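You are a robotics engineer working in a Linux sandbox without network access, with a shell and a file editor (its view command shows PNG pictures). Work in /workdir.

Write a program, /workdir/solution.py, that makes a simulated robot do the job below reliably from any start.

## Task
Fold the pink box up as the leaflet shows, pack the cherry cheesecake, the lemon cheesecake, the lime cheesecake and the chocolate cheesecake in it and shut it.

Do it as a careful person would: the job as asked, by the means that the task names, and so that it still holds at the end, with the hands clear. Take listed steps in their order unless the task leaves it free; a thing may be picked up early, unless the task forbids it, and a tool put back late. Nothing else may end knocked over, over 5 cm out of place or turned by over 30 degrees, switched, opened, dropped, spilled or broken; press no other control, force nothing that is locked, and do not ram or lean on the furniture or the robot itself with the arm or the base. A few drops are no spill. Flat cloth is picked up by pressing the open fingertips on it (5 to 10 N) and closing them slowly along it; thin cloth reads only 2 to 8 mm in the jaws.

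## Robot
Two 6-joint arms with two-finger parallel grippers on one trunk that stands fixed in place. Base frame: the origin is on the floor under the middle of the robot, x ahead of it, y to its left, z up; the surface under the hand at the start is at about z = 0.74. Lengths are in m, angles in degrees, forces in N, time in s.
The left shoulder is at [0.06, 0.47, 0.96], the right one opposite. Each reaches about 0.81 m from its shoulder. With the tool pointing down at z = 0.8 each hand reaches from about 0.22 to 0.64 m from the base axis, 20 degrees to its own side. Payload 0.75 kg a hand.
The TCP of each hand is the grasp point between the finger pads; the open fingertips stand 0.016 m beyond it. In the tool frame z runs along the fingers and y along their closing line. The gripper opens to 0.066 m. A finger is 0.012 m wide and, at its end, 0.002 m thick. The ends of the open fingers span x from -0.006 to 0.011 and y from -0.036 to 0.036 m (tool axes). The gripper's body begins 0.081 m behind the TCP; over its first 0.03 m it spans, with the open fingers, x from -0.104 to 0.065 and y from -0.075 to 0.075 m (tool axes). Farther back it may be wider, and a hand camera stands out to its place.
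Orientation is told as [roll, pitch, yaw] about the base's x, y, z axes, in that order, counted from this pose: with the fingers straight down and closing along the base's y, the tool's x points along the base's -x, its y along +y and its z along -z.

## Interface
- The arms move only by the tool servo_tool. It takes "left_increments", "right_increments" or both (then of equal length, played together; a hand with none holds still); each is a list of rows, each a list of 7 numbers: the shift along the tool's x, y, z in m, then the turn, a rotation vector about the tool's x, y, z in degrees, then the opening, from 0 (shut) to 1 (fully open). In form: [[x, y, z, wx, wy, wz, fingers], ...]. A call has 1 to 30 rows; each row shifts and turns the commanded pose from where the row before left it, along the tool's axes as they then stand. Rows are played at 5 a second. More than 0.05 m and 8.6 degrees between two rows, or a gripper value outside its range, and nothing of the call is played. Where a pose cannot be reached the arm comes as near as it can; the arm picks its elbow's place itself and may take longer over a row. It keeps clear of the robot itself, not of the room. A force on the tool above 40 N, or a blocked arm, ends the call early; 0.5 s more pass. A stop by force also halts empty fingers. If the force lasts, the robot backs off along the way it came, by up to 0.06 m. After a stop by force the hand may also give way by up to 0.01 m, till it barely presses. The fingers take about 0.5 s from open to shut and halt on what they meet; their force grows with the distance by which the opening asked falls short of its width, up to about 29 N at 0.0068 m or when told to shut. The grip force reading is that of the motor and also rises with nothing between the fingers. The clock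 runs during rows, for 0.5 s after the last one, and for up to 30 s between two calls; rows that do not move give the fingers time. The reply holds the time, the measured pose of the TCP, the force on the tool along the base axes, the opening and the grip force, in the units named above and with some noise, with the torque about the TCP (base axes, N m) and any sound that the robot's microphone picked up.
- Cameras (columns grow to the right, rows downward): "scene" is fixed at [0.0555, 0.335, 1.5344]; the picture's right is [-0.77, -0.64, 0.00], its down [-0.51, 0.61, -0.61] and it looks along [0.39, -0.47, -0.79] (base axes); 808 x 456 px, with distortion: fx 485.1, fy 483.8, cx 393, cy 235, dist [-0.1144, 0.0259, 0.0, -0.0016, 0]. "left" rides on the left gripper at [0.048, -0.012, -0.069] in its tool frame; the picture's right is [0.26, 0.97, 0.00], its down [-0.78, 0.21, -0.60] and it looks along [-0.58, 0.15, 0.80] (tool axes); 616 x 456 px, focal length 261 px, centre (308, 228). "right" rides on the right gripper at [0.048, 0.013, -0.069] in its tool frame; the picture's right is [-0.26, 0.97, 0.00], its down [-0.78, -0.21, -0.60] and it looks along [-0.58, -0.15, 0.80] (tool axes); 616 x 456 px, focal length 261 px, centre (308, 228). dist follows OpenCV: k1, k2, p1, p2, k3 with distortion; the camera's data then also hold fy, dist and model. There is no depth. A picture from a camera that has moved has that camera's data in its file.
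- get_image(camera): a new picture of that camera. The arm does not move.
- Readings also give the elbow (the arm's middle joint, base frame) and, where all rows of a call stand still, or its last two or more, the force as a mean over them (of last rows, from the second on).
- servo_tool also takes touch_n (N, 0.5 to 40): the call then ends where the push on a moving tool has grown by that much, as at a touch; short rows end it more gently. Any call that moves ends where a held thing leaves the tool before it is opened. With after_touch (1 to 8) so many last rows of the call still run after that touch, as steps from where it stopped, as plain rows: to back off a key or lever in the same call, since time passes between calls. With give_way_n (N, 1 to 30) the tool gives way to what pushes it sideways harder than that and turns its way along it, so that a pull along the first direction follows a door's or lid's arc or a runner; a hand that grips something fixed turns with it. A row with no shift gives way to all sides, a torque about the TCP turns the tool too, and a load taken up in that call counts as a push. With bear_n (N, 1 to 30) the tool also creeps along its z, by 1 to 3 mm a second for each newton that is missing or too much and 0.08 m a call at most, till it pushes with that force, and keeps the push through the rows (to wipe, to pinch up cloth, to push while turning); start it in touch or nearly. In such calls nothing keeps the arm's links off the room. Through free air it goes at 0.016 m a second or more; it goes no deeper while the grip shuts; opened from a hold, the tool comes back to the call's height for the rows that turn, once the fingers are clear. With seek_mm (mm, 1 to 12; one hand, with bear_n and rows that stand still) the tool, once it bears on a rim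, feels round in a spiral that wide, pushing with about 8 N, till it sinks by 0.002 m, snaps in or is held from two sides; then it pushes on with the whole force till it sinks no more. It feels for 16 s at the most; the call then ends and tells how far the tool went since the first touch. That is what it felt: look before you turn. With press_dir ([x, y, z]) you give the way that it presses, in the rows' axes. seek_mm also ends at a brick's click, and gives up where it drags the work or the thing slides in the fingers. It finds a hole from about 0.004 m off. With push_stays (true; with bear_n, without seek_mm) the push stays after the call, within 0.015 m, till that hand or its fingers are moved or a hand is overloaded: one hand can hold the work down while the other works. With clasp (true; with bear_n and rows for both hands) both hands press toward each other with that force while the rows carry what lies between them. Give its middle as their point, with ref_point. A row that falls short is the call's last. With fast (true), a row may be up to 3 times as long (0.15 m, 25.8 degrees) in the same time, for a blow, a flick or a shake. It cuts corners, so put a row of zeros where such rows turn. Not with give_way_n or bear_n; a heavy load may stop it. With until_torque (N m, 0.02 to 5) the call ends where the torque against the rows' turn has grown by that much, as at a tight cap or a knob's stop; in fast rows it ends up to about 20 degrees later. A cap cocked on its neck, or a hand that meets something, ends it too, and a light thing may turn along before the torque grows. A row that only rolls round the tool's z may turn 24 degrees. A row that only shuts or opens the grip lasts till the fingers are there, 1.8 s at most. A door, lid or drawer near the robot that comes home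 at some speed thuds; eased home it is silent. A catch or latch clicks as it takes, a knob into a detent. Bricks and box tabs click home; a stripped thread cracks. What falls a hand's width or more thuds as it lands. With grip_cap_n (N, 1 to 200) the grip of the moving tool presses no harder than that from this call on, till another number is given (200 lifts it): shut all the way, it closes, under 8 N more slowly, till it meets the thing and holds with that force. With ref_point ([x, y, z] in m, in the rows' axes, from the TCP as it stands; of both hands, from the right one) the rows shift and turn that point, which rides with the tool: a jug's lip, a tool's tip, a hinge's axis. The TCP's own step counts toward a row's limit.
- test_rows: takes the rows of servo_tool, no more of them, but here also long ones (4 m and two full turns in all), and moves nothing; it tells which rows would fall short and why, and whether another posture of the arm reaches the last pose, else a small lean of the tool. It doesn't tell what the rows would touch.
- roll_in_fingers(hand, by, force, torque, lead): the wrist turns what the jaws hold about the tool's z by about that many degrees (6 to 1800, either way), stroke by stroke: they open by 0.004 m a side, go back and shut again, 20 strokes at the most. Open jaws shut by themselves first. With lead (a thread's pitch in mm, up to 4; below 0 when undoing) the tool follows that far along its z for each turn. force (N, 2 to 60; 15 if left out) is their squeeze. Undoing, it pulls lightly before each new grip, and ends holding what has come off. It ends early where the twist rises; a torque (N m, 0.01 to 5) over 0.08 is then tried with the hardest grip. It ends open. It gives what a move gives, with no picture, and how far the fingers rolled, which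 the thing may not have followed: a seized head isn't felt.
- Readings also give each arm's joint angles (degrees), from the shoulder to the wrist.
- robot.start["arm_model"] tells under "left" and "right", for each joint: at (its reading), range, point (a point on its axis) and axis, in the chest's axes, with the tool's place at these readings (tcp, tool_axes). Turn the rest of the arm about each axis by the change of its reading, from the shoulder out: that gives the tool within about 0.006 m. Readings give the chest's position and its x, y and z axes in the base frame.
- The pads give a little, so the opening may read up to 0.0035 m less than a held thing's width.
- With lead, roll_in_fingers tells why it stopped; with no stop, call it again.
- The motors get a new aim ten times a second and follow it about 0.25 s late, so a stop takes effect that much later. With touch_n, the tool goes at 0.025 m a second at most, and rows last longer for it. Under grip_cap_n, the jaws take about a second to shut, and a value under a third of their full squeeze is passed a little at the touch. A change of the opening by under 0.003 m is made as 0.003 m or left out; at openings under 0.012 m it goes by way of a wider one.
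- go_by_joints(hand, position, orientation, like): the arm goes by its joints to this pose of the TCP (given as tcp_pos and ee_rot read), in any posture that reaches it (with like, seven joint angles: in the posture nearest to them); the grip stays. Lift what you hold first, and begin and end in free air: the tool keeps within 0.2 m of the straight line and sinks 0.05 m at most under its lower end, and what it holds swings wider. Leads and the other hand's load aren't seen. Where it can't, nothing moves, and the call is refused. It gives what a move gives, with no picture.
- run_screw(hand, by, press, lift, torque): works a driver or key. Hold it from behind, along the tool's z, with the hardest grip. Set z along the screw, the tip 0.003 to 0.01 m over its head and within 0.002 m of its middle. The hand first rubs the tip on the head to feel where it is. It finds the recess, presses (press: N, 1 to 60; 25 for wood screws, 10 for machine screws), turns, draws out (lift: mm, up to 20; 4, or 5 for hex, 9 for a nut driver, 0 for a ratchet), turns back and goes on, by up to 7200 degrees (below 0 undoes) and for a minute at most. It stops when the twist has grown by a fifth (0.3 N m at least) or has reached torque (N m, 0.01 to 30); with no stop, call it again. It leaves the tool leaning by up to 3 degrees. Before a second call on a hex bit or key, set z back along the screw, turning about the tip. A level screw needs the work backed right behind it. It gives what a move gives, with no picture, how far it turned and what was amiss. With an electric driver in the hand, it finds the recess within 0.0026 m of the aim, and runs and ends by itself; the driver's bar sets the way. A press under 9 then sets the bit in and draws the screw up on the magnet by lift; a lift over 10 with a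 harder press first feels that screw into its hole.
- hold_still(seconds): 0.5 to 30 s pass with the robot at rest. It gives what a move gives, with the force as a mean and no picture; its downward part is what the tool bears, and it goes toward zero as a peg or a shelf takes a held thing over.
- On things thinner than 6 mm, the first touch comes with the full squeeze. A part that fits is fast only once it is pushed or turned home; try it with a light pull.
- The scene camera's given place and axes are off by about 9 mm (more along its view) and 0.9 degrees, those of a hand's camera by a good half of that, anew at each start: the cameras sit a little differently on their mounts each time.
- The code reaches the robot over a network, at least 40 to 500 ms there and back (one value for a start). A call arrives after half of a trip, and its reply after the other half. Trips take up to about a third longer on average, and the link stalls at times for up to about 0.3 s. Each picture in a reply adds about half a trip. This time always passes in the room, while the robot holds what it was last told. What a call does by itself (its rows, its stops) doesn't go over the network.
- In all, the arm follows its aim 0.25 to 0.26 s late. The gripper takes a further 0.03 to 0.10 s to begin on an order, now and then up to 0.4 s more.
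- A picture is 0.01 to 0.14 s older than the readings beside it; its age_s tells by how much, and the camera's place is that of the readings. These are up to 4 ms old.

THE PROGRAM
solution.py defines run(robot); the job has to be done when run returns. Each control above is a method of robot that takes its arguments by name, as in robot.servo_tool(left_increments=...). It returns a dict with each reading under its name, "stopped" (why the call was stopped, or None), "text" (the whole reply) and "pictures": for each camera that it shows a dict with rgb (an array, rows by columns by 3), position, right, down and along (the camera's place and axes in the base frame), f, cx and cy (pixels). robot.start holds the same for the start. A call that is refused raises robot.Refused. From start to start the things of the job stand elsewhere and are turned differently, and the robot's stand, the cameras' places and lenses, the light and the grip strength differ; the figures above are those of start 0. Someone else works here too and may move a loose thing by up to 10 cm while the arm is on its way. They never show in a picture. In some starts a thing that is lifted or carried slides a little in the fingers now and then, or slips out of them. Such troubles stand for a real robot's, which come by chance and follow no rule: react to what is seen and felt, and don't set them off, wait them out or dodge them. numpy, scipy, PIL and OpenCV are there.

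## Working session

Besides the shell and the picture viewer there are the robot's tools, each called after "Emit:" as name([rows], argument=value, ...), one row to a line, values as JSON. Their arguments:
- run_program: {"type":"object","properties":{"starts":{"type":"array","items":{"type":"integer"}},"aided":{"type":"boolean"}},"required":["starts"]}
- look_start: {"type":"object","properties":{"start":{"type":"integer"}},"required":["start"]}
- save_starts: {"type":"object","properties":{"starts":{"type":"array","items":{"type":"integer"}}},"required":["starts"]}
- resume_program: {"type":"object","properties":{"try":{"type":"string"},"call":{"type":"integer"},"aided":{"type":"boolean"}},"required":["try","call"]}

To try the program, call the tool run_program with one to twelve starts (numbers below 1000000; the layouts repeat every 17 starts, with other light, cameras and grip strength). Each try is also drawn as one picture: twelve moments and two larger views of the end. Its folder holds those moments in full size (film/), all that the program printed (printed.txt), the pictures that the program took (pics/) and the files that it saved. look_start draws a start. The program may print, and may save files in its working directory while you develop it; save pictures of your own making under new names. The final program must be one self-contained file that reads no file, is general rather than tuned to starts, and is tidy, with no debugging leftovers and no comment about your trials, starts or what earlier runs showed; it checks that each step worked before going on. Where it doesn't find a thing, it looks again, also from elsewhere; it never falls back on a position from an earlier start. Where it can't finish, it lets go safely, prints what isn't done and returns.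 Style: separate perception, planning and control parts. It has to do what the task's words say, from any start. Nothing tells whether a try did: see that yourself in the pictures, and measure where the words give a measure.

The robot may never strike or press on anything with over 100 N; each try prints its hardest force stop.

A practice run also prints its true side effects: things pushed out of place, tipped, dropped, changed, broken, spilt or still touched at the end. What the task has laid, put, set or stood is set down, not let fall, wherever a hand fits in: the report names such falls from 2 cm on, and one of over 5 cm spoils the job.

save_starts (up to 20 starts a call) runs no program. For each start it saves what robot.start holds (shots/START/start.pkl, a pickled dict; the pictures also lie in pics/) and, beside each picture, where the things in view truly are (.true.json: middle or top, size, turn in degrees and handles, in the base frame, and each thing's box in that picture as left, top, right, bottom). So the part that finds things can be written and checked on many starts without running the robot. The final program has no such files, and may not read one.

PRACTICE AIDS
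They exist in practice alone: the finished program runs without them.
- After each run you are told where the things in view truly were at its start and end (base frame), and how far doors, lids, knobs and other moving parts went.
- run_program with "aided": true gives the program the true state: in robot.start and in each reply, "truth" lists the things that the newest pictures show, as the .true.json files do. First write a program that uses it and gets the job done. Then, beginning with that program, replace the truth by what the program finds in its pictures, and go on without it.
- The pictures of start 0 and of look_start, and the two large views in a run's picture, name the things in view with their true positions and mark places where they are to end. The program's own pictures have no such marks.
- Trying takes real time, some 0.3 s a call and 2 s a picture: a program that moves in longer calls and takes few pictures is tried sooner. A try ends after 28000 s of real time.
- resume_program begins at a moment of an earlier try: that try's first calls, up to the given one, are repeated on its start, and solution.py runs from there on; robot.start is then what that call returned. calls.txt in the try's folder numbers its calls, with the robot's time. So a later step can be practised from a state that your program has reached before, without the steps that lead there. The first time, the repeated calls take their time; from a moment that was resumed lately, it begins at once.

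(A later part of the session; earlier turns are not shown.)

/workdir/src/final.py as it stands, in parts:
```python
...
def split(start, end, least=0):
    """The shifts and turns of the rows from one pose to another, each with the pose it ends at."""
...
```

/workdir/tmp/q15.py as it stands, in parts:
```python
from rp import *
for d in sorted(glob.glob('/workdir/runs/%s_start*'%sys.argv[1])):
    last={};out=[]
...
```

Emit:
run_program(starts=[128,129,131,124,127,122,117,120,121,133], aided=false)

```text
start 128: the program ran to its end; ended at 1929 s after 773 calls; force stops 0; side effects: none; picture: runs/067_start128/film.png
truly, at the start (base frame, m): pink box middle [0.382, -0.115, 0.741], turned 165.0 degrees; cherry cheesecake middle [0.353, 0.173, 0.762], turned -108.0 degrees; pink box inside top [0.381, -0.117, 0.743], turned 165.0 degrees; lemon cheesecake middle [0.429, 0.148, 0.762], turned -58.0 degrees; lime cheesecake middle [0.505, 0.123, 0.762], turned -8.0 degrees; chocolate cheesecake middle [0.581, 0.098, 0.762], turned 42.0 degrees; pink box right side middle [0.279, -0.088, 0.741], turned to -0.0 degrees (shut 90.0, open 0.0); pink box back wall middle [0.356, -0.216, 0.741], turned to -0.0 degrees (shut 90.0, open 0.0); pink box right back ear middle [0.253, -0.188, 0.741], turned to 0.0 degrees (shut 90.0, open 0.0); pink box right front ear middle [0.306, 0.013, 0.741], turned to -0.0 degrees (shut 90.0, open 0.0); pink box inner wall middle [0.422, 0.039, 0.741], turned to 0.0 degrees (shut 90.0, open 0.0); cake board middle [0.467, 0.136, 0.745], turned -108.0 degrees; pink box wall top middle [0.415, 0.012, 0.741], turned to -0.0 degrees (shut 90.0, open 0.0); pink box front wall middle [0.408, -0.015, 0.741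], turned to -0.0 degrees (shut 90.0, open 0.0); pink box left side middle [0.485, -0.142, 0.741], turned to -0.0 degrees (shut 90.0, open 0.0); pink box left back ear middle [0.458, -0.242, 0.741], turned to 0.0 degrees (shut 90.0, open 0.0)
truly, at the end (base frame, m): pink box middle [0.322, -0.096, 0.741], turned -176.0 degrees; pink box inside top [0.322, -0.098, 0.743], turned -176.0 degrees; cake board middle [0.467, 0.136, 0.745], turned -108.0 degrees; pink box wall top middle [0.317, -0.021, 0.791], turned to 86.6 degrees (shut 90.0, open 0.0); pink box front wall middle [0.316, -0.017, 0.766], turned to 89.5 degrees (shut 90.0, open 0.0); pink box lid flap middle [0.317, -0.028, 0.773], turned to 86.5 degrees (shut 90.0, open 0.0); pink box inner wall middle [0.317, -0.024, 0.767], turned to 93.9 degrees (shut 90.0, open 0.0); pink box back wall middle [0.328, -0.176, 0.766], turned to 87.3 degrees (shut 90.0, open 0.0); pink box lid middle [0.323, -0.104, 0.792], turned to 91.7 degrees (shut 90.0, open 0.0); pink box left side middle [0.404, -0.09, 0.766], turned to 89.5 degrees (shut 90.0, open 0.0); pink box right lid wing middle [0.246, -0.106, 0.773], turned to 91.8 degrees (shut 90.0, open 0.0); pink box right side middle [0.241, -0.102, 0.766], turned to 89.5 degrees (shut 90.0, open 0.0); box leaflet middle [0.74, -0.263, 0.873], turned -98.0 degrees; cheesecloth middle [0.747, 0.195, 0.761], its own corners [[0.721, 0.182, 0.742], [0.703, 0.29, 0.765], [0.767, 0.218, 0.806], [0.818, 0.074, 0.741]], 23% lying open
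truly, parts that move: pink box right side turns from 90 (shut) to 0 (open) degrees: -0 at the start, -0 to 137.8 on the way, 89.5 at the end; pink box back wall turns from 90 (shut) to 0 (open) degrees: -0 at the start, -2.6 to 90.5 on the way, 87.3 at the end; pink box right back ear turns from 90 (shut) to 0 (open) degrees: 0 at the start, -6.8 to 155.1 on the way, 89.4 at the end; pink box right front ear turns from 90 (shut) to 0 (open) degrees: -0 at the start, -6.8 to 149.4 on the way, 89.6 at the end; pink box inner wall turns from 90 (shut) to 0 (open) degrees: 0 at the start, 0 to 137.2 on the way, 93.9 at the end; pink box wall top turns from 90 (shut) to 0 (open) degrees: -0 at the start, -0.3 to 86.7 on the way, 86.6 at the end; pink box front wall turns from 90 (shut) to 0 (open) degrees: -0 at the start, -2.6 to 90.6 on the way, 89.5 at the end; pink box left side turns from 90 (shut) to 0 (open) degrees: -0 at the start, -0 to 139.6 on the way, 89.5 at the end
fold the four ears: the box is not as it was last seen
fold the four ears: the box is not as it was last seen
fold the four ears: the box is not as it was last seen
fold the four ears: the box is not as it was last seen
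roll the inner wall over the ears: the box is not as it was last seen
raise the back wall: the box is not as it was last seen
raise the back wall: the box is not as it was last seen
raise the back wall: the box is not as it was last seen
raise the back wall: the box is not as it was last seen
pack the cherry cheesecake: the box is not as it was last seen
pack the cherry cheesecake: the box is not as it was last seen
pack the cherry cheesecake: the box is not as it was last seen
pack the cherry cheesecake: the box is not as it was last seen
shut the box: the box is not as it was last seen
shut the box: the box is not as it was last seen
shut the box: the lid has come up again
shut the box: the box is not as it was last seen
The box is folded, packed and shut.

start 129: the program ran to its end; ended at 1445 s after 577 calls; force stops 1, the hardest at 42 N; side effects: none; picture: runs/067_start129/film.png
truly, at the start (base frame, m): pink box middle [0.397, -0.239, 0.741], turned 168.0 degrees; cherry cheesecake middle [0.517, 0.116, 0.762], turned 114.0 degrees; pink box inside top [0.397, -0.241, 0.743], turned 168.0 degrees; lemon cheesecake middle [0.443, 0.084, 0.762], turned 164.0 degrees; lime cheesecake middle [0.37, 0.051, 0.762], turned -146.0 degrees; chocolate cheesecake middle [0.297, 0.019, 0.762], turned -96.0 degrees; cake board middle [0.407, 0.068, 0.745], turned 114.0 degrees; pink box left back ear middle [0.479, -0.362, 0.741], turned to 0.0 degrees (shut 90.0, open 0.0); pink box back wall middle [0.375, -0.341, 0.741], turned to -0.0 degrees (shut 90.0, open 0.0); pink box left side middle [0.501, -0.261, 0.741], turned to -0.0 degrees (shut 90.0, open 0.0); pink box left lid wing middle [0.448, -0.46, 0.741], turned to 0.0 degrees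 (shut 90.0, open 0.0); pink box lid middle [0.355, -0.437, 0.741], turned to 0.0 degrees (shut 90.0, open 0.0); pink box right back ear middle [0.272, -0.318, 0.741], turned to 0.0 degrees (shut 90.0, open 0.0); pink box right side middle [0.293, -0.217, 0.741], turned to -0.0 degrees (shut 90.0, open 0.0); pink box inner wall middle [0.43, -0.083, 0.741], turned to 0.0 degrees (shut 90.0, open 0.0); pink box left front ear middle [0.523, -0.159, 0.741], turned to -0.0 degrees (shut 90.0, open 0.0)
truly, at the end (base frame, m): pink box middle [0.297, -0.125, 0.741], turned -176.0 degrees; cake board middle [0.407, 0.068, 0.745], turned 114.0 degrees; pink box wall top middle [0.293, -0.05, 0.791], turned to 88.4 degrees (shut 90.0, open 0.0); pink box back wall middle [0.302, -0.206, 0.766], turned to 87.4 degrees (shut 90.0, open 0.0); pink box front wall middle [0.292, -0.046, 0.766], turned to 89.5 degrees (shut 90.0, open 0.0); pink box inner wall middle [0.293, -0.053, 0.767], turned to 92.1 degrees (shut 90.0, open 0.0); pink box lid flap middle [0.293, -0.057, 0.773], turned to 86.5 degrees (shut 90.0, open 0.0); pink box lid middle [0.298, -0.133, 0.792], turned to 91.8 degrees (shut 90.0, open 0.0); pink box left side middle [0.379, -0.12, 0.766], turned to 89.1 degrees (shut 90.0, open 0.0); box leaflet middle [0.707, -0.361, 0.873], turned -81.0 degrees; pink box right lid wing middle [0.222, -0.134, 0.773], turned to 92.6 degrees (shut 90.0, open 0.0); pink box right side middle [0.216, -0.131, 0.766], turned to 89.1 degrees (shut 90.0, open 0.0); cheesecloth middle [0.697, 0.095, 0.761], its own corners [[0.671, 0.082, 0.742], [0.653, 0.19, 0.765], [0.717, 0.118, 0.806], [0.768, -0.026, 0.741]], 23% lying open
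truly, parts that move: pink box left back ear turns from 90 (shut) to 0 (open) degrees: 0 at the start, -2.4 to 153.1 on the way, 89.4 at the end; pink box back wall turns from 90 (shut) to 0 (open) degrees: -0 at the start, -2.5 to 90.5 on the way, 87.4 at the end; pink box left side turns from 90 (shut) to 0 (open) degrees: -0 at the start, -0 to 135.6 on the way, 89.1 at the end; pink box left lid wing turns from 90 (shut) to 0 (open) degrees: 0 at the start, 0 to 156.7 on the way, 93.2 at the end; pink box lid turns from 90 (shut) to 0 (open) degrees: 0 at the start, -1.2 to 91.8 on the way, 91.8 at the end; pink box right back ear turns from 90 (shut) to 0 (open) degrees: 0 at the start, -7.9 to 153.1 on the way, 89.4 at the end; pink box right side turns from 90 (shut) to 0 (open) degrees: -0 at the start, -0 to 138.4 on the way, 89.1 at the end; pink box inner wall turns from 90 (shut) to 0 (open) degrees: 0 at the start, -0.1 to 109 on the way, 92.1 at the end
raise the two sides: stopped in row 2 (right hand): the force on the tool passed its limit at 42 N (the readings are from after the stop); the commanded pose is now the measured one
pack the chocolate cheesecake: the chocolate cheesecake is out of reach
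The box is folded, packed and shut.

start 131: the program ran to its end; ended at 1269 s after 482 calls; force stops 0; side effects: none; picture: runs/067_start131/film.png
truly, at the start (base frame, m): pink box middle [0.522, -0.201, 0.741], turned 168.0 degrees; cherry cheesecake middle [0.381, 0.143, 0.762], turned -97.0 degrees; pink box inside top [0.521, -0.203, 0.743], turned 168.0 degrees; lemon cheesecake middle [0.46, 0.134, 0.762], turned -47.0 degrees; lime cheesecake middle [0.54, 0.125, 0.762], turned 3.0 degrees; chocolate cheesecake middle [0.619, 0.116, 0.762], turned 53.0 degrees; pink box right side middle [0.418, -0.18, 0.741], turned to -0.0 degrees (shut 90.0, open 0.0); cake board middle [0.5, 0.13, 0.745], turned -97.0 degrees; pink box right front ear middle [0.439, -0.077, 0.741], turned to -0.0 degrees (shut 90.0, open 0.0); pink box right back ear middle [0.397, -0.281, 0.741], turned to 0.0 degrees (shut 90.0, open 0.0); pink box front wall middle [0.543, -0.1, 0.741], turned to -0.0 degrees (shut 90.0, open 0.0); pink box wall top middle [0.548, -0.072, 0.741], turned to -0.0 degrees (shut 90.0, open 0.0); pink box back wall middle [0.501, -0.303, 0.741], turned to -0.0 degrees (shut 90.0, open 0.0); pink box inner wall middle [0.554, -0.045, 0.741], turned to 0.0 degrees (shut 90.0, open 0.0); pink box right lid wing middle [0.387, -0.383, 0.741], turned to 0.0 degrees (shut 90.0, open 0.0); pink box lid middle [0.481, -0.399, 0.741], turned to 0.0 degrees (shut 90.0, open 0.0)
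truly, at the end (base frame, m): cake board middle [0.499, 0.129, 0.745], turned -97.0 degrees; pink box wall top middle [0.324, -0.019, 0.791], turned to 85.8 degrees (shut 90.0, open 0.0); pink box front wall middle [0.324, -0.016, 0.766], turned to 89.5 degrees (shut 90.0, open 0.0); pink box inner wall middle [0.324, -0.023, 0.767], turned to 94.7 degrees (shut 90.0, open 0.0); pink box lid flap middle [0.324, -0.027, 0.772], turned to 86.4 degrees (shut 90.0, open 0.0); pink box back wall middle [0.335, -0.175, 0.766], turned to 87.4 degrees (shut 90.0, open 0.0); pink box lid middle [0.33, -0.102, 0.791], turned to 91.9 degrees (shut 90.0, open 0.0); pink box left side middle [0.411, -0.089, 0.766], turned to 89.1 degrees (shut 90.0, open 0.0); pink box right lid wing middle [0.253, -0.105, 0.773], turned to 91.5 degrees (shut 90.0, open 0.0); pink box right side middle [0.248, -0.101, 0.766], turned to 89.1 degrees (shut 90.0, open 0.0)
truly, parts that move: pink box right side turns from 90 (shut) to 0 (open) degrees: -0 at the start, -0 to 139.7 on the way, 89.1 at the end; pink box right front ear turns from 90 (shut) to 0 (open) degrees: -0 at the start, -10.7 to 150.6 on the way, 89.6 at the end; pink box right back ear turns from 90 (shut) to 0 (open) degrees: 0 at the start, -10.7 to 153.7 on the way, 89.4 at the end; pink box front wall turns from 90 (shut) to 0 (open) degrees: -0 at the start, -2.8 to 90.5 on the way, 89.5 at the end; pink box wall top turns from 90 (shut) to 0 (open) degrees: -0 at the start, -0.3 to 85.8 on the way, 85.8 at the end; pink box back wall turns from 90 (shut) to 0 (open) degrees: -0 at the start, -1.9 to 90.5 on the way, 87.4 at the end; pink box inner wall turns from 90 (shut) to 0 (open) degrees: 0 at the start, 0 to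 129.9 on the way, 94.7 at the end; pink box right lid wing turns from 90 (shut) to 0 (open) degrees: 0 at the start, 0 to 154.8 on the way, 91.5 at the end
The box is folded, packed and shut.

start 124: the program ran to its end; ended at 1403 s after 544 calls; force stops 0; side effects: none; picture: runs/067_start124/film.png
truly, at the start (base frame, m): pink box middle [0.499, -0.268, 0.742], turned -176.0 degrees; cherry cheesecake middle [0.295, 0.059, 0.762], turned -99.0 degrees; pink box inside top [0.5, -0.27, 0.743], turned -176.0 degrees; lemon cheesecake middle [0.374, 0.046, 0.762], turned -49.0 degrees; lime cheesecake middle [0.453, 0.034, 0.762], turned 1.0 degrees; chocolate cheesecake middle [0.532, 0.021, 0.762], turned 51.0 degrees; cake board middle [0.413, 0.04, 0.745], turned -99.0 degrees; pink box right side middle [0.394, -0.276, 0.742], turned to -0.0 degrees (shut 90.0, open 0.0); pink box right back ear middle [0.402, -0.379, 0.741], turned to 0.0 degrees (shut 90.0, open 0.0); pink box right front ear middle [0.386, -0.172, 0.742], turned to -0.0 degrees (shut 90.0, open 0.0); pink box inner wall middle [0.487, -0.109, 0.741], turned to 0.0 degrees (shut 90.0, open 0.0); pink box back wall middle [0.507, -0.372, 0.742], turned to 0.0 degrees (shut 90.0, open 0.0); pink box wall top middle [0.489, -0.137, 0.741], turned to 0.0 degrees (shut 90.0, open 0.0); pink box front wall middle [0.492, -0.165, 0.742], turned to -0.0 degrees (shut 90.0, open 0.0); pink box right lid wing middle [0.419, -0.48, 0.742], turned to 0.0 degrees (shut 90.0, open 0.0); pink box lid middle [0.515, -0.47, 0.742], turned to -0.0 degrees (shut 90.0, open 0.0)
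truly, at the end (base frame, m): pink box middle [0.312, -0.103, 0.741], turned -176.0 degrees; cake board middle [0.413, 0.04, 0.745], turned -99.0 degrees; pink box wall top middle [0.307, -0.027, 0.791], turned to 87.8 degrees (shut 90.0, open 0.0); pink box front wall middle [0.307, -0.024, 0.766], turned to 89.5 degrees (shut 90.0, open 0.0); pink box inner wall middle [0.307, -0.03, 0.767], turned to 92.6 degrees (shut 90.0, open 0.0); pink box lid flap middle [0.307, -0.035, 0.772], turned to 86.3 degrees (shut 90.0, open 0.0); pink box back wall middle [0.317, -0.183, 0.766], turned to 87.4 degrees (shut 90.0, open 0.0); pink box lid middle [0.312, -0.11, 0.791], turned to 92.1 degrees (shut 90.0, open 0.0); pink box left side middle [0.393, -0.098, 0.766], turned to 89.2 degrees (shut 90.0, open 0.0); pink box right lid wing middle [0.236, -0.111, 0.772], turned to 92.4 degrees (shut 90.0, open 0.0); pink box right side middle [0.23, -0.108, 0.766], turned to 89.2 degrees (shut 90.0, open 0.0); box leaflet middle [0.742, -0.254, 0.873], turned -95.0 degrees; cheesecloth middle [0.697, 0.095, 0.761], its own corners [[0.671, 0.082, 0.742], [0.653, 0.19, 0.765], [0.717, 0.118, 0.806], [0.768, -0.026, 0.741]], 23% lying open
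truly, parts that move: pink box right side turns from 90 (shut) to 0 (open) degrees: -0 at the start, -0 to 137 on the way, 89.2 at the end; pink box right back ear turns from 90 (shut) to 0 (open) degrees: 0 at the start, -5 to 155.2 on the way, 89.4 at the end; pink box right front ear turns from 90 (shut) to 0 (open) degrees: -0 at the start, -5 to 150.4 on the way, 89.6 at the end; pink box inner wall turns from 90 (shut) to 0 (open) degrees: 0 at the start, 0 to 122.7 on the way, 92.6 at the end; pink box back wall turns from 90 (shut) to 0 (open) degrees: 0 at the start, -1.6 to 90.5 on the way, 87.4 at the end; pink box wall top turns from 90 (shut) to 0 (open) degrees: 0 at the start, -0.4 to 88.2 on the way, 87.8 at the end; pink box front wall turns from 90 (shut) to 0 (open) degrees: -0 at the start, -0.9 to 90.6 on the way, 89.5 at the end; pink box right lid wing turns from 90 (shut) to 0 (open) degrees: 0 at the start, 0 to 155.8 on the way, 92.4 at the end
The box is folded, packed and shut.

start 127: the program ran to its end; ended at 1143 s after 442 calls; force stops 0; side effects: none; picture: runs/067_start127/film.png
truly, at the start (base frame, m): pink box middle [0.498, -0.206, 0.741], turned -166.0 degrees; cherry cheesecake middle [0.324, 0.104, 0.762], turned -92.0 degrees; pink box inside top [0.498, -0.207, 0.743], turned -166.0 degrees; lemon cheesecake middle [0.404, 0.1, 0.762], turned -42.0 degrees; lime cheesecake middle [0.484, 0.097, 0.762], turned 8.0 degrees; chocolate cheesecake middle [0.564, 0.093, 0.762], turned 58.0 degrees; cake board middle [0.444, 0.098, 0.745], turned -92.0 degrees; pink box right front ear middle [0.37, -0.129, 0.741], turned to -0.0 degrees (shut 90.0, open 0.0); pink box right side middle [0.395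, -0.231, 0.741], turned to -0.0 degrees (shut 90.0, open 0.0); pink box front wall middle [0.473, -0.105, 0.741], turned to -0.0 degrees (shut 90.0, open 0.0); pink box wall top middle [0.466, -0.078, 0.741], turned to -0.0 degrees (shut 90.0, open 0.0); pink box inner wall middle [0.46, -0.051, 0.741], turned to 0.0 degrees (shut 90.0, open 0.0); pink box right back ear middle [0.419, -0.331, 0.741], turned to 0.0 degrees (shut 90.0, open 0.0); pink box back wall middle [0.522, -0.306, 0.741], turned to -0.0 degrees (shut 90.0, open 0.0); pink box left front ear middle [0.576, -0.078, 0.741], turned to -0.0 degrees (shut 90.0, open 0.0); pink box left side middle [0.601, -0.18, 0.741], turned to -0.0 degrees (shut 90.0, open 0.0)
truly, at the end (base frame, m): pink box middle [0.324, -0.096, 0.741], turned -176.0 degrees; cake board middle [0.444, 0.098, 0.745], turned -92.0 degrees; pink box wall top middle [0.318, -0.02, 0.791], turned to 86.4 degrees (shut 90.0, open 0.0); pink box front wall middle [0.318, -0.016, 0.766], turned to 89.5 degrees (shut 90.0, open 0.0); pink box inner wall middle [0.319, -0.023, 0.767], turned to 94.1 degrees (shut 90.0, open 0.0); pink box lid flap middle [0.319, -0.028, 0.771], turned to 85.9 degrees (shut 90.0, open 0.0); pink box back wall middle [0.33, -0.176, 0.766], turned to 87.4 degrees (shut 90.0, open 0.0); pink box lid middle [0.325, -0.103, 0.791], turned to 92.3 degrees (shut 90.0, open 0.0); pink box left side middle [0.406, -0.089, 0.766], turned to 89.2 degrees (shut 90.0, open 0.0); pink box right lid wing middle [0.248, -0.105, 0.772], turned to 91.4 degrees (shut 90.0, open 0.0); pink box right side middle [0.243, -0.102, 0.766], turned to 89.2 degrees (shut 90.0, open 0.0); cheesecloth middle [0.747, 0.145, 0.761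], its own corners [[0.721, 0.132, 0.742], [0.703, 0.24, 0.765], [0.767, 0.168, 0.806], [0.818, 0.024, 0.741]], 23% lying open; box leaflet middle [0.785, -0.21, 0.873], turned -83.0 degrees
truly, parts that move: pink box right front ear turns from 90 (shut) to 0 (open) degrees: -0 at the start, -6.6 to 150 on the way, 89.6 at the end; pink box right side turns from 90 (shut) to 0 (open) degrees: -0 at the start, -0 to 137.7 on the way, 89.2 at the end; pink box front wall turns from 90 (shut) to 0 (open) degrees: -0 at the start, -1.2 to 90.5 on the way, 89.5 at the end; pink box wall top turns from 90 (shut) to 0 (open) degrees: -0 at the start, -0.3 to 86.5 on the way, 86.4 at the end; pink box inner wall turns from 90 (shut) to 0 (open) degrees: 0 at the start, 0 to 135.5 on the way, 94.1 at the end; pink box right back ear turns from 90 (shut) to 0 (open) degrees: 0 at the start, -6.5 to 154.6 on the way, 89.4 at the end; pink box back wall turns from 90 (shut) to 0 (open) degrees: -0 at the start, -2.7 to 90.2 on the way, 87.4 at the end; pink box left front ear turns from 90 (shut) to 0 (open) degrees: -0 at the start, -2.9 to 143.9 on the way, 89.6 at the end
The box is folded, packed and shut.

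start 122: the program ran to its end; ended at 1187 s after 500 calls; force stops 1, the hardest at 40 N; side effects: none; picture: runs/067_start122/film.png
truly, at the start (base frame, m): pink box middle [0.395, -0.093, 0.741], turned -165.0 degrees; cherry cheesecake middle [0.547, 0.123, 0.762], turned 76.0 degrees; pink box inside top [0.396, -0.094, 0.743], turned -165.0 degrees; lemon cheesecake middle [0.469, 0.143, 0.762], turned 126.0 degrees; lime cheesecake middle [0.391, 0.162, 0.762], turned 176.0 degrees; chocolate cheesecake middle [0.314, 0.181, 0.762], turned -134.0 degrees; pink box front wall middle [0.369, 0.008, 0.741], turned to -0.0 degrees (shut 90.0, open 0.0); pink box right side middle [0.293, -0.12, 0.741], turned to -0.0 degrees (shut 90.0, open 0.0); pink box right front ear middle [0.266, -0.019, 0.741], turned to -0.0 degrees (shut 90.0, open 0.0); pink box wall top middle [0.362, 0.035, 0.741], turned to -0.0 degrees (shut 90.0, open 0.0); pink box inner wall middle [0.354, 0.061, 0.741], turned to 0.0 degrees (shut 90.0, open 0.0); pink box back wall middle [0.422, -0.193, 0.741], turned to -0.0 degrees (shut 90.0, open 0.0); pink box left side middle [0.498, -0.065, 0.741], turned to -0.0 degrees (shut 90.0, open 0.0); pink box right back ear middle [0.32, -0.22, 0.741], turned to 0.0 degrees (shut 90.0, open 0.0); pink box left front ear middle [0.471, 0.036, 0.741], turned to -0.0 degrees (shut 90.0, open 0.0); pink box left back ear middle [0.524, -0.165, 0.741], turned to 0.0 degrees (shut 90.0, open 0.0)
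truly, at the end (base frame, m): cake board middle [0.43, 0.152, 0.745], turned 76.0 degrees; pink box wall top middle [0.325, -0.016, 0.791], turned to 86.8 degrees (shut 90.0, open 0.0); pink box front wall middle [0.325, -0.012, 0.766], turned to 89.5 degrees (shut 90.0, open 0.0); pink box inner wall middle [0.326, -0.019, 0.767], turned to 93.7 degrees (shut 90.0, open 0.0); pink box lid flap middle [0.326, -0.024, 0.771], turned to 85.9 degrees (shut 90.0, open 0.0); pink box back wall middle [0.335, -0.172, 0.766], turned to 87.4 degrees (shut 90.0, open 0.0); pink box lid middle [0.331, -0.099, 0.791], turned to 92.3 degrees (shut 90.0, open 0.0); pink box left side middle [0.412, -0.086, 0.766], turned to 89.2 degrees (shut 90.0, open 0.0); pink box right lid wing middle [0.254, -0.1, 0.772], turned to 92.5 degrees (shut 90.0, open 0.0); pink box right side middle [0.249, -0.097, 0.766], turned to 89.2 degrees (shut 90.0, open 0.0); cheesecloth middle [0.697, 0.195, 0.761], its own corners [[0.671, 0.182, 0.742], [0.653, 0.29, 0.765], [0.717, 0.218, 0.806], [0.768, 0.074, 0.741]], 23% lying open; box leaflet middle [0.751, -0.185, 0.873], turned -82.0 degrees
truly, parts that move: pink box front wall turns from 90 (shut) to 0 (open) degrees: -0 at the start, -1 to 90.6 on the way, 89.5 at the end; pink box right side turns from 90 (shut) to 0 (open) degrees: -0 at the start, -0 to 136.1 on the way, 89.2 at the end; pink box right front ear turns from 90 (shut) to 0 (open) degrees: -0 at the start, -3.3 to 151.9 on the way, 89.6 at the end; pink box wall top turns from 90 (shut) to 0 (open) degrees: -0 at the start, -0.4 to 87 on the way, 86.8 at the end; pink box inner wall turns from 90 (shut) to 0 (open) degrees: 0 at the start, 0 to 133.2 on the way, 93.7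 at the end; pink box back wall turns from 90 (shut) to 0 (open) degrees: -0 at the start, -2.1 to 90.5 on the way, 87.4 at the end; pink box left side turns from 90 (shut) to 0 (open) degrees: -0 at the start, -0 to 135.8 on the way, 89.2 at the end; pink box right back ear turns from 90 (shut) to 0 (open) degrees: 0 at the start, -3.3 to 156.3 on the way, 89.4 at the end
raise the front wall: stopped in row 11 (right hand): the force on the tool passed its limit at 40 N (the readings are from after the stop); the commanded pose is now the measured one
The box is folded, packed and shut.

start 117: the program ran to its end; ended at 1203 s after 529 calls; force stops 1, the hardest at 40 N; side effects: none; picture: runs/067_start117/film.png
truly, at the start (base frame, m): pink box middle [0.42, -0.208, 0.741], turned -155.0 degrees; cherry cheesecake middle [0.296, 0.058, 0.762], turned -85.0 degrees; pink box inside top [0.421, -0.21, 0.743], turned -155.0 degrees; lemon cheesecake middle [0.376, 0.065, 0.762], turned -35.0 degrees; lime cheesecake middle [0.456, 0.071, 0.762], turned 15.0 degrees; chocolate cheesecake middle [0.536, 0.078, 0.762], turned 65.0 degrees; cake board middle [0.416, 0.068, 0.745], turned -85.0 degrees; pink box right side middle [0.324, -0.253, 0.741], turned to -0.0 degrees (shut 90.0, open 0.0); pink box front wall middle [0.376, -0.114, 0.741], turned to -0.0 degrees (shut 90.0, open 0.0); pink box right front ear middle [0.28, -0.158, 0.741], turned to -0.0 degrees (shut 90.0, open 0.0); pink box wall top middle [0.365, -0.089, 0.741], turned to -0.0 degrees (shut 90.0, open 0.0); pink box back wall middle [0.464, -0.302, 0.741], turned to -0.0 degrees (shut 90.0, open 0.0); pink box right back ear middle [0.368, -0.346, 0.741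], turned to 0.0 degrees (shut 90.0, open 0.0); pink box inner wall middle [0.353, -0.064, 0.741], turned to 0.0 degrees (shut 90.0, open 0.0); pink box left side middle [0.516, -0.163, 0.741], turned to -0.0 degrees (shut 90.0, open 0.0); pink box left front ear middle [0.472, -0.068, 0.741], turned to -0.0 degrees (shut 90.0, open 0.0)
truly, at the end (base frame, m): cake board middle [0.416, 0.068, 0.745], turned -85.0 degrees; pink box wall top middle [0.321, -0.017, 0.791], turned to 87.4 degrees (shut 90.0, open 0.0); pink box front wall middle [0.321, -0.014, 0.766], turned to 89.5 degrees (shut 90.0, open 0.0); pink box inner wall middle [0.321, -0.021, 0.767], turned to 93.1 degrees (shut 90.0, open 0.0); pink box lid flap middle [0.321, -0.025, 0.771], turned to 85.9 degrees (shut 90.0, open 0.0); pink box back wall middle [0.332, -0.173, 0.766], turned to 87.4 degrees (shut 90.0, open 0.0); pink box lid middle [0.327, -0.1, 0.791], turned to 92.4 degrees (shut 90.0, open 0.0); pink box left side middle [0.408, -0.088, 0.766], turned to 89.2 degrees (shut 90.0, open 0.0); pink box right lid wing middle [0.25, -0.102, 0.772], turned to 91.7 degrees (shut 90.0, open 0.0); pink box right side middle [0.244, -0.099, 0.766], turned to 89.2 degrees (shut 90.0, open 0.0); cheesecloth middle [0.697, 0.195, 0.761], its own corners [[0.671, 0.182, 0.742], [0.653, 0.29, 0.765], [0.716, 0.219, 0.806], [0.768, 0.074, 0.741]], 23% lying open; box leaflet middle [0.736, -0.155, 0.873], turned -90.0 degrees
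truly, parts that move: pink box right side turns from 90 (shut) to 0 (open) degrees: -0 at the start, -0 to 136.5 on the way, 89.2 at the end; pink box front wall turns from 90 (shut) to 0 (open) degrees: -0 at the start, -1.2 to 90.5 on the way, 89.5 at the end; pink box right front ear turns from 90 (shut) to 0 (open) degrees: -0 at the start, -4.1 to 151.1 on the way, 89.6 at the end; pink box wall top turns from 90 (shut) to 0 (open) degrees: -0 at the start, -0.3 to 88 on the way, 87.4 at the end; pink box back wall turns from 90 (shut) to 0 (open) degrees: -0 at the start, -1.4 to 90.4 on the way, 87.4 at the end; pink box right back ear turns from 90 (shut) to 0 (open) degrees: 0 at the start, -4.1 to 154.7 on the way, 89.4 at the end; pink box inner wall turns from 90 (shut) to 0 (open) degrees: 0 at the start, 0 to 133.6 on the way, 93.1 at the end; pink box left side turns from 90 (shut) to 0 (open) degrees: -0 at the start, -0 to 134.3 on the way, 89.2 at the end
raise the two sides: stopped in row 9 (right hand): the force on the tool passed its limit at 40 N (the readings are from after the stop); the commanded pose is now the measured one
pack the lemon cheesecake: the cake is not where it was seen
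The box is folded, packed and shut.

start 120: the program ran to its end; ended at 1307 s after 490 calls; force stops 0; side effects: none; picture: runs/067_start120/film.png
truly, at the start (base frame, m): pink box middle [0.435, -0.234, 0.741], turned 168.0 degrees; cherry cheesecake middle [0.36, 0.088, 0.762], turned -92.0 degrees; pink box inside top [0.435, -0.235, 0.743], turned 168.0 degrees; lemon cheesecake middle [0.44, 0.085, 0.762], turned -42.0 degrees; lime cheesecake middle [0.52, 0.082, 0.762], turned 8.0 degrees; chocolate cheesecake middle [0.6, 0.08, 0.762], turned 58.0 degrees; pink box right side middle [0.331, -0.212, 0.741], turned to -0.0 degrees (shut 90.0, open 0.0); pink box right front ear middle [0.353, -0.109, 0.741], turned to -0.0 degrees (shut 90.0, open 0.0); pink box right back ear middle [0.31, -0.313, 0.741], turned to 0.0 degrees (shut 90.0, open 0.0); pink box front wall middle [0.456, -0.132, 0.741], turned to -0.0 degrees (shut 90.0, open 0.0); pink box back wall middle [0.414, -0.335, 0.741], turned to -0.0 degrees (shut 90.0, open 0.0); pink box wall top middle [0.462, -0.105, 0.741], turned to -0.0 degrees (shut 90.0, open 0.0); pink box inner wall middle [0.468, -0.078, 0.741], turned to 0.0 degrees (shut 90.0, open 0.0); pink box left side middle [0.539, -0.255, 0.741], turned to -0.0 degrees (shut 90.0, open 0.0); pink box left front ear middle [0.56, -0.153, 0.741], turned to -0.0 degrees (shut 90.0, open 0.0); pink box left back ear middle [0.518, -0.356, 0.741], turned to 0.0 degrees (shut 90.0, open 0.0)
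truly, at the end (base frame, m): cake board middle [0.481, 0.085, 0.745], turned -92.0 degrees; pink box wall top middle [0.323, -0.016, 0.791], turned to 86.7 degrees (shut 90.0, open 0.0); pink box front wall middle [0.323, -0.013, 0.766], turned to 89.5 degrees (shut 90.0, open 0.0); pink box lid flap middle [0.323, -0.024, 0.772], turned to 86.3 degrees (shut 90.0, open 0.0); pink box inner wall middle [0.323, -0.019, 0.767], turned to 93.8 degrees (shut 90.0, open 0.0); pink box back wall middle [0.332, -0.172, 0.766], turned to 87.4 degrees (shut 90.0, open 0.0); pink box lid middle [0.328, -0.099, 0.791], turned to 91.9 degrees (shut 90.0, open 0.0); pink box left side middle [0.409, -0.087, 0.766], turned to 89.6 degrees (shut 90.0, open 0.0); pink box right lid wing middle [0.251, -0.1, 0.773], turned to 91.8 degrees (shut 90.0, open 0.0); pink box right side middle [0.246, -0.097, 0.766], turned to 89.6 degrees (shut 90.0, open 0.0); box leaflet middle [0.757, -0.297, 0.873], turned -96.0 degrees; cheesecloth middle [0.747, 0.146, 0.761], its own corners [[0.721, 0.132, 0.742], [0.703, 0.241, 0.765], [0.766, 0.169, 0.806], [0.818, 0.024, 0.741]], 23% lying open
truly, parts that move: pink box right side turns from 90 (shut) to 0 (open) degrees: -0 at the start, -0 to 137.9 on the way, 89.6 at the end; pink box right front ear turns from 90 (shut) to 0 (open) degrees: -0 at the start, -6.9 to 151.2 on the way, 89.6 at the end; pink box right back ear turns from 90 (shut) to 0 (open) degrees: 0 at the start, -6.8 to 153.9 on the way, 89.4 at the end; pink box front wall turns from 90 (shut) to 0 (open) degrees: -0 at the start, -1.7 to 90.6 on the way, 89.5 at the end; pink box back wall turns from 90 (shut) to 0 (open) degrees: -0 at the start, -1.7 to 90.5 on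 the way, 87.4 at the end; pink box wall top turns from 90 (shut) to 0 (open) degrees: -0 at the start, -0.4 to 86.8 on the way, 86.7 at the end; pink box inner wall turns from 90 (shut) to 0 (open) degrees: 0 at the start, -0.1 to 135.6 on the way, 93.8 at the end; pink box left side turns from 90 (shut) to 0 (open) degrees: -0 at the start, -0 to 137.1 on the way, 89.6 at the end
The box is folded, packed and shut.

start 121: the program ran to its end; ended at 1458 s after 554 calls; force stops 0; side effects: none; picture: runs/067_start121/film.png
truly, at the start (base frame, m): pink box middle [0.412, -0.209, 0.741], turned 155.0 degrees; cherry cheesecake middle [0.296, 0.044, 0.762], turned -84.0 degrees; pink box inside top [0.412, -0.21, 0.743], turned 155.0 degrees; lemon cheesecake middle [0.375, 0.053, 0.762], turned -34.0 degrees; lime cheesecake middle [0.455, 0.061, 0.762], turned 16.0 degrees; chocolate cheesecake middle [0.534, 0.069, 0.762], turned 66.0 degrees; pink box back wall middle [0.368, -0.303, 0.741], turned to -0.0 degrees (shut 90.0, open 0.0); pink box left side middle [0.508, -0.254, 0.741], turned to -0.0 degrees (shut 90.0, open 0.0); pink box left back ear middle [0.464, -0.347, 0.741], turned to 0.0 degrees (shut 90.0, open 0.0); pink box front wall middle [0.457, -0.115, 0.741], turned to -0.0 degrees (shut 90.0, open 0.0); pink box right side middle [0.316, -0.163, 0.741], turned to -0.0 degrees (shut 90.0, open 0.0); pink box left front ear middle [0.553, -0.159, 0.741], turned to -0.0 degrees (shut 90.0, open 0.0); pink box right back ear middle [0.273, -0.257, 0.741], turned to 0.0 degrees (shut 90.0, open 0.0); pink box wall top middle [0.469, -0.09, 0.741], turned to -0.0 degrees (shut 90.0, open 0.0); pink box lid middle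 [0.326, -0.392, 0.741], turned to 0.0 degrees (shut 90.0, open 0.0); pink box left lid wing middle [0.411, -0.435, 0.741], turned to 0.0 degrees (shut 90.0, open 0.0)
truly, at the end (base frame, m): cake board middle [0.415, 0.057, 0.745], turned -84.0 degrees; pink box wall top middle [0.306, -0.037, 0.791], turned to 86.7 degrees (shut 90.0, open 0.0); pink box front wall middle [0.305, -0.034, 0.766], turned to 89.5 degrees (shut 90.0, open 0.0); pink box inner wall middle [0.306, -0.041, 0.767], turned to 93.8 degrees (shut 90.0, open 0.0); pink box lid flap middle [0.306, -0.045, 0.77], turned to 85.6 degrees (shut 90.0, open 0.0); pink box back wall middle [0.311, -0.193, 0.766], turned to 87.4 degrees (shut 90.0, open 0.0); pink box lid middle [0.308, -0.12, 0.79], turned to 92.7 degrees (shut 90.0, open 0.0); pink box left side middle [0.39, -0.111, 0.766], turned to 89.2 degrees (shut 90.0, open 0.0); pink box right lid wing middle [0.232, -0.12, 0.772], turned to 92.0 degrees (shut 90.0, open 0.0); pink box right side middle [0.226, -0.116, 0.766], turned to 89.2 degrees (shut 90.0, open 0.0); cheesecloth middle [0.697, 0.095, 0.761], its own corners [[0.671, 0.082, 0.742], [0.653, 0.19, 0.765], [0.717, 0.118, 0.806], [0.768, -0.026, 0.741]], 23% lying open; box leaflet middle [0.775, -0.284, 0.873], turned -83.0 degrees
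truly, parts that move: pink box back wall turns from 90 (shut) to 0 (open) degrees: -0 at the start, -1.8 to 90.5 on the way, 87.4 at the end; pink box left side turns from 90 (shut) to 0 (open) degrees: -0 at the start, -0 to 137 on the way, 89.2 at the end; pink box left back ear turns from 90 (shut) to 0 (open) degrees: 0 at the start, -5.1 to 153.8 on the way, 89.4 at the end; pink box front wall turns from 90 (shut) to 0 (open) degrees: -0 at the start, -1.8 to 90.6 on the way, 89.5 at the end; pink box right side turns from 90 (shut) to 0 (open) degrees: -0 at the start, -0 to 137.2 on the way, 89.2 at the end; pink box left front ear turns from 90 (shut) to 0 (open) degrees: -0 at the start, -5.1 to 145.9 on the way, 89.6 at the end; pink box right back ear turns from 90 (shut) to 0 (open) degrees: 0 at the start, -5.5 to 153.3 on the way, 89.4 at the end; pink box wall top turns from 90 (shut) to 0 (open) degrees: -0 at the start, -0.3 to 86.7 on the way, 86.7 at the end
pack the cherry cheesecake: the box is not as it was last seen
The box is folded, packed and shut.

start 133: the program ran to its end; ended at 1354 s after 574 calls; force stops 0; side effects: none; picture: runs/067_start133/film.png
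truly, at the start (base frame, m): pink box middle [0.36, -0.215, 0.741], turned 167.0 degrees; cherry cheesecake middle [0.533, -0.002, 0.762], turned 63.0 degrees; pink box inside top [0.359, -0.216, 0.743], turned 167.0 degrees; lemon cheesecake middle [0.461, 0.034, 0.762], turned 113.0 degrees; lime cheesecake middle [0.39, 0.069, 0.762], turned 163.0 degrees; chocolate cheesecake middle [0.318, 0.105, 0.762], turned -147.0 degrees; pink box right front ear middle [0.281, -0.088, 0.741], turned to -0.0 degrees (shut 90.0, open 0.0); pink box front wall middle [0.384, -0.114, 0.741], turned to -0.0 degrees (shut 90.0, open 0.0); pink box right side middle [0.256, -0.19, 0.741], turned to -0.0 degrees (shut 90.0, open 0.0); pink box wall top middle [0.39, -0.087, 0.741], turned to -0.0 degrees (shut 90.0, open 0.0); pink box inner wall middle [0.397, -0.06, 0.741], turned to 0.0 degrees (shut 90.0, open 0.0); pink box left front ear middle [0.487, -0.137, 0.741], turned to -0.0 degrees (shut 90.0, open 0.0); pink box right back ear middle [0.233, -0.29, 0.741], turned to 0.0 degrees (shut 90.0, open 0.0); pink box back wall middle [0.336, -0.316, 0.741], turned to -0.0 degrees (shut 90.0, open 0.0); pink box left side middle [0.463, -0.24, 0.741], turned to -0.0 degrees (shut 90.0, open 0.0); cake board middle [0.425, 0.052, 0.745], turned 63.0 degrees
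truly, at the end (base frame, m): cake board middle [0.426, 0.052, 0.745], turned 64.0 degrees; pink box wall top middle [0.319, -0.02, 0.791], turned to 89.8 degrees (shut 90.0, open 0.0); pink box front wall middle [0.319, -0.017, 0.766], turned to 89.4 degrees (shut 90.0, open 0.0); pink box inner wall middle [0.319, -0.024, 0.766], turned to 89.7 degrees (shut 90.0, open 0.0); pink box lid flap middle [0.319, -0.028, 0.771], turned to 86.9 degrees (shut 90.0, open 0.0); pink box back wall middle [0.326, -0.176, 0.766], turned to 87.4 degrees (shut 90.0, open 0.0); pink box lid middle [0.323, -0.103, 0.791], turned to 92.4 degrees (shut 90.0, open 0.0); pink box left side middle [0.404, -0.092, 0.766], turned to 89.2 degrees (shut 90.0, open 0.0); box leaflet middle [0.686, -0.302, 0.873], turned -98.0 degrees; pink box right lid wing middle [0.246, -0.103, 0.772], turned to 91.7 degrees (shut 90.0, open 0.0); pink box right side middle [0.241, -0.1, 0.766], turned to 89.2 degrees (shut 90.0, open 0.0); cheesecloth middle [0.697, 0.095, 0.761], its own corners [[0.671, 0.082, 0.742], [0.653, 0.19, 0.765], [0.717, 0.118, 0.806], [0.768, -0.026, 0.741]], 23% lying open
truly, parts that move: pink box right front ear turns from 90 (shut) to 0 (open) degrees: -0 at the start, -2.8 to 150.6 on the way, 89.6 at the end; pink box front wall turns from 90 (shut) to 0 (open) degrees: -0 at the start, -1.1 to 91.7 on the way, 89.4 at the end; pink box right side turns from 90 (shut) to 0 (open) degrees: -0 at the start, -0 to 135.4 on the way, 89.2 at the end; pink box wall top turns from 90 (shut) to 0 (open) degrees: -0 at the start, -0.4 to 97.3 on the way, 89.8 at the end; pink box inner wall turns from 90 (shut) to 0 (open) degrees: 0 at the start, -1.5 to 108.6 on the way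, 89.7 at the end; pink box left front ear turns from 90 (shut) to 0 (open) degrees: -0 at the start, -9.4 to 145.8 on the way, 89.6 at the end; pink box right back ear turns from 90 (shut) to 0 (open) degrees: 0 at the start, -1.6 to 155.7 on the way, 89.4 at the end; pink box back wall turns from 90 (shut) to 0 (open) degrees: -0 at the start, -2.5 to 90.5 on the way, 87.4 at the end
The box is folded, packed and shut.
```

```bash
cd /workdir; cmp solution.py src/final.py && echo same; ls runs/067_start128 runs/067_start128/film; ls runs/067_start128/pics | wc -l; cat tmp/pv.py; cat l.sh
```

```text
same
runs/067_start128:
calls.txt
film
film.png
pics
printed.txt
solution.py

runs/067_start128/film:
00_0s.png
01_42s.png
02_126s.png
03_275s.png
04_450s.png
05_697s.png
06_941s.png
07_1143s.png
08_1314s.png
09_1470s.png
10_1804s.png
11_1929s.png
408
"""pv.py scale cols run_start:call,call... -> m1.png of the program's own pictures"""
import sys,glob,cv2,numpy as np
z=float(sys.argv[1]);n=int(sys.argv[2]);ims=[]
for spec in sys.argv[3:]:
    run,cs=spec.split(':');d='/workdir/runs/'+run.replace('_','_start')
    fs=sorted(glob.glob(d+'/pics/*.png'));num=lambda f:int(f.split('/')[-1].split('_')[0])
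    for c in cs.split(','):
        a,b=(map(int,c.split('-')) if '-' in c else (int(c),)*2)
        for f in fs:
            if a<=num(f)<=b:
                o=cv2.resize(cv2.imread(f),(int(616*z),int(456*z)));cv2.putText(o,run+' '+f.split('/')[-1][:-4],(5,18),0,.55,(255,255,255),2);ims.append(o)
while len(ims)%n:ims.append(ims[0]*0)
cv2.imwrite('/workdir/tmp/m1.png',np.vstack([np.hstack(ims[i:i+n]) for i in range(0,len(ims),n)]))
#!/bin/bash
# l.sh RUN [start] : summary of all starts of a run, or the log of one
cd /workdir/runs
if [ -z "$2" ]; then for d in $(ls -d $1_* | sort -V); do echo "== $d: $(grep STEP $d/out.txt | tail -1 | cut -c1-60) // $(tail -1 $d/out.txt | cut -c1-40)"; grep -E "SETBACK|CRASH|Error|REFUSED|Not done" $d/out.txt | cut -c1-${W:-190}; done
else grep -E "${3:-.}" $1_start$2/out.txt | awk -v a=${A:-0} -v b=${B:-99999} '{c=substr($2,2)+0; if($2!~/^c[0-9]/||(c>=a&&c<=b))print}' | cut -c1-${W:-190}; fi
```

View /workdir/runs/067_start128/film.png

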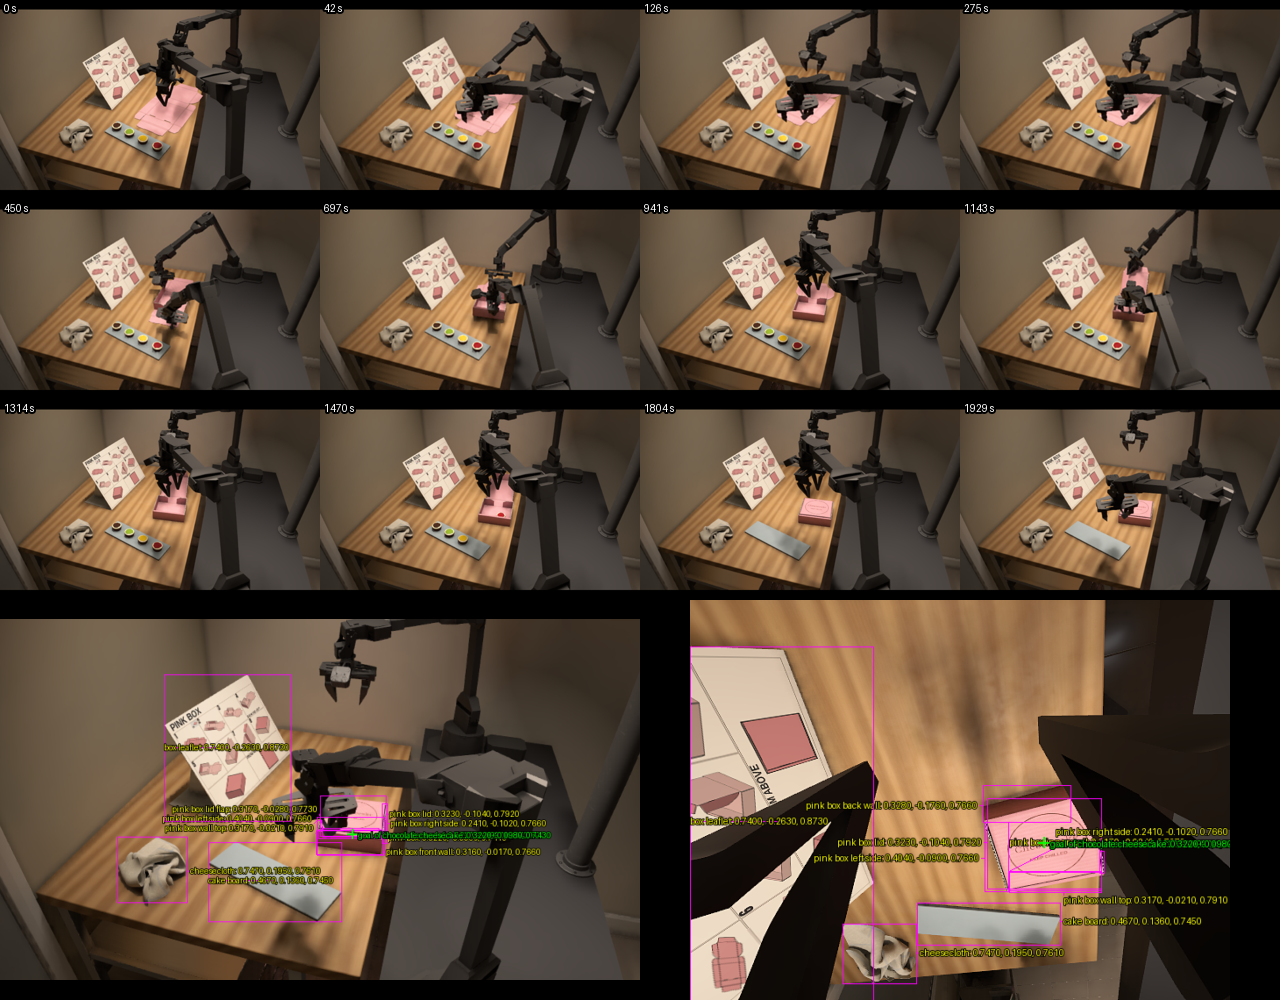

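```bash
cd /workdir; tail -5 runs/067_start127/calls.txt | cut -c1-200; ls runs/067_start127/pics/*.png | tail -22 | xargs -n1 basename | tr '\n' ' '; grep -c grip_cap runs/067_start127/calls.txt; cat runs/067_start127/printed.txt | head
```

```text
438 1129.1 s servo_tool
439 1129.4 s get_image
440 1132.9 s servo_tool
441 1135.6 s servo_tool
442 1142.4 s servo_tool
401_left.png 403_left.png 406_left.png 411_left.png 420_left.png 422_left.png 424_left.png 427_left.png 432_left.png 437_left.png 439_left.png 441_left.png 443_left.png 449_left.png 454_left.png 457_left.png 460_right.png 466_left.png 468_left.png 480_left.png 482_left.png 492_left.png 0
The box is folded, packed and shut.
```

```bash
cd /workdir/tmp; cat > ends.py <<'EOF'
"""ends.py RUN -> m1.png: the picture with the most cakes in the box late in each try, and the last picture"""
import sys,glob,cv2,numpy as np
ims=[]
for d in sorted(glob.glob('/workdir/runs/%s_start*'%sys.argv[1])):
    fs=sorted(glob.glob(d+'/pics/*.png'),key=lambda f:int(f.split('/')[-1].split('_')[0]));left=[f for f in fs if 'left' in f]
    def greens(f):
        h=cv2.cvtColor(cv2.imread(f),cv2.COLOR_BGR2HSV);return ((h[...,0]>26)&(h[...,0]<50)&(h[...,1]>110)&(h[...,2]>50)).sum()
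    late=[f for f in left if greens(f)>150][-3:]
    for f in (late[0],late[1],left[-1]):
        o=cv2.resize(cv2.imread(f),(308,228));cv2.putText(o,d[-3:]+' '+f.split('/')[-1][:-4],(5,18),0,.5,(255,255,255),2);ims.append(o)
while len(ims)%6:ims.append(ims[0]*0)
cv2.imwrite('m1.png',np.vstack([np.hstack(ims[i:i+6]) for i in range(0,len(ims),6)]))
EOF
python3 ends.py 067
```

```text
(no output)
```

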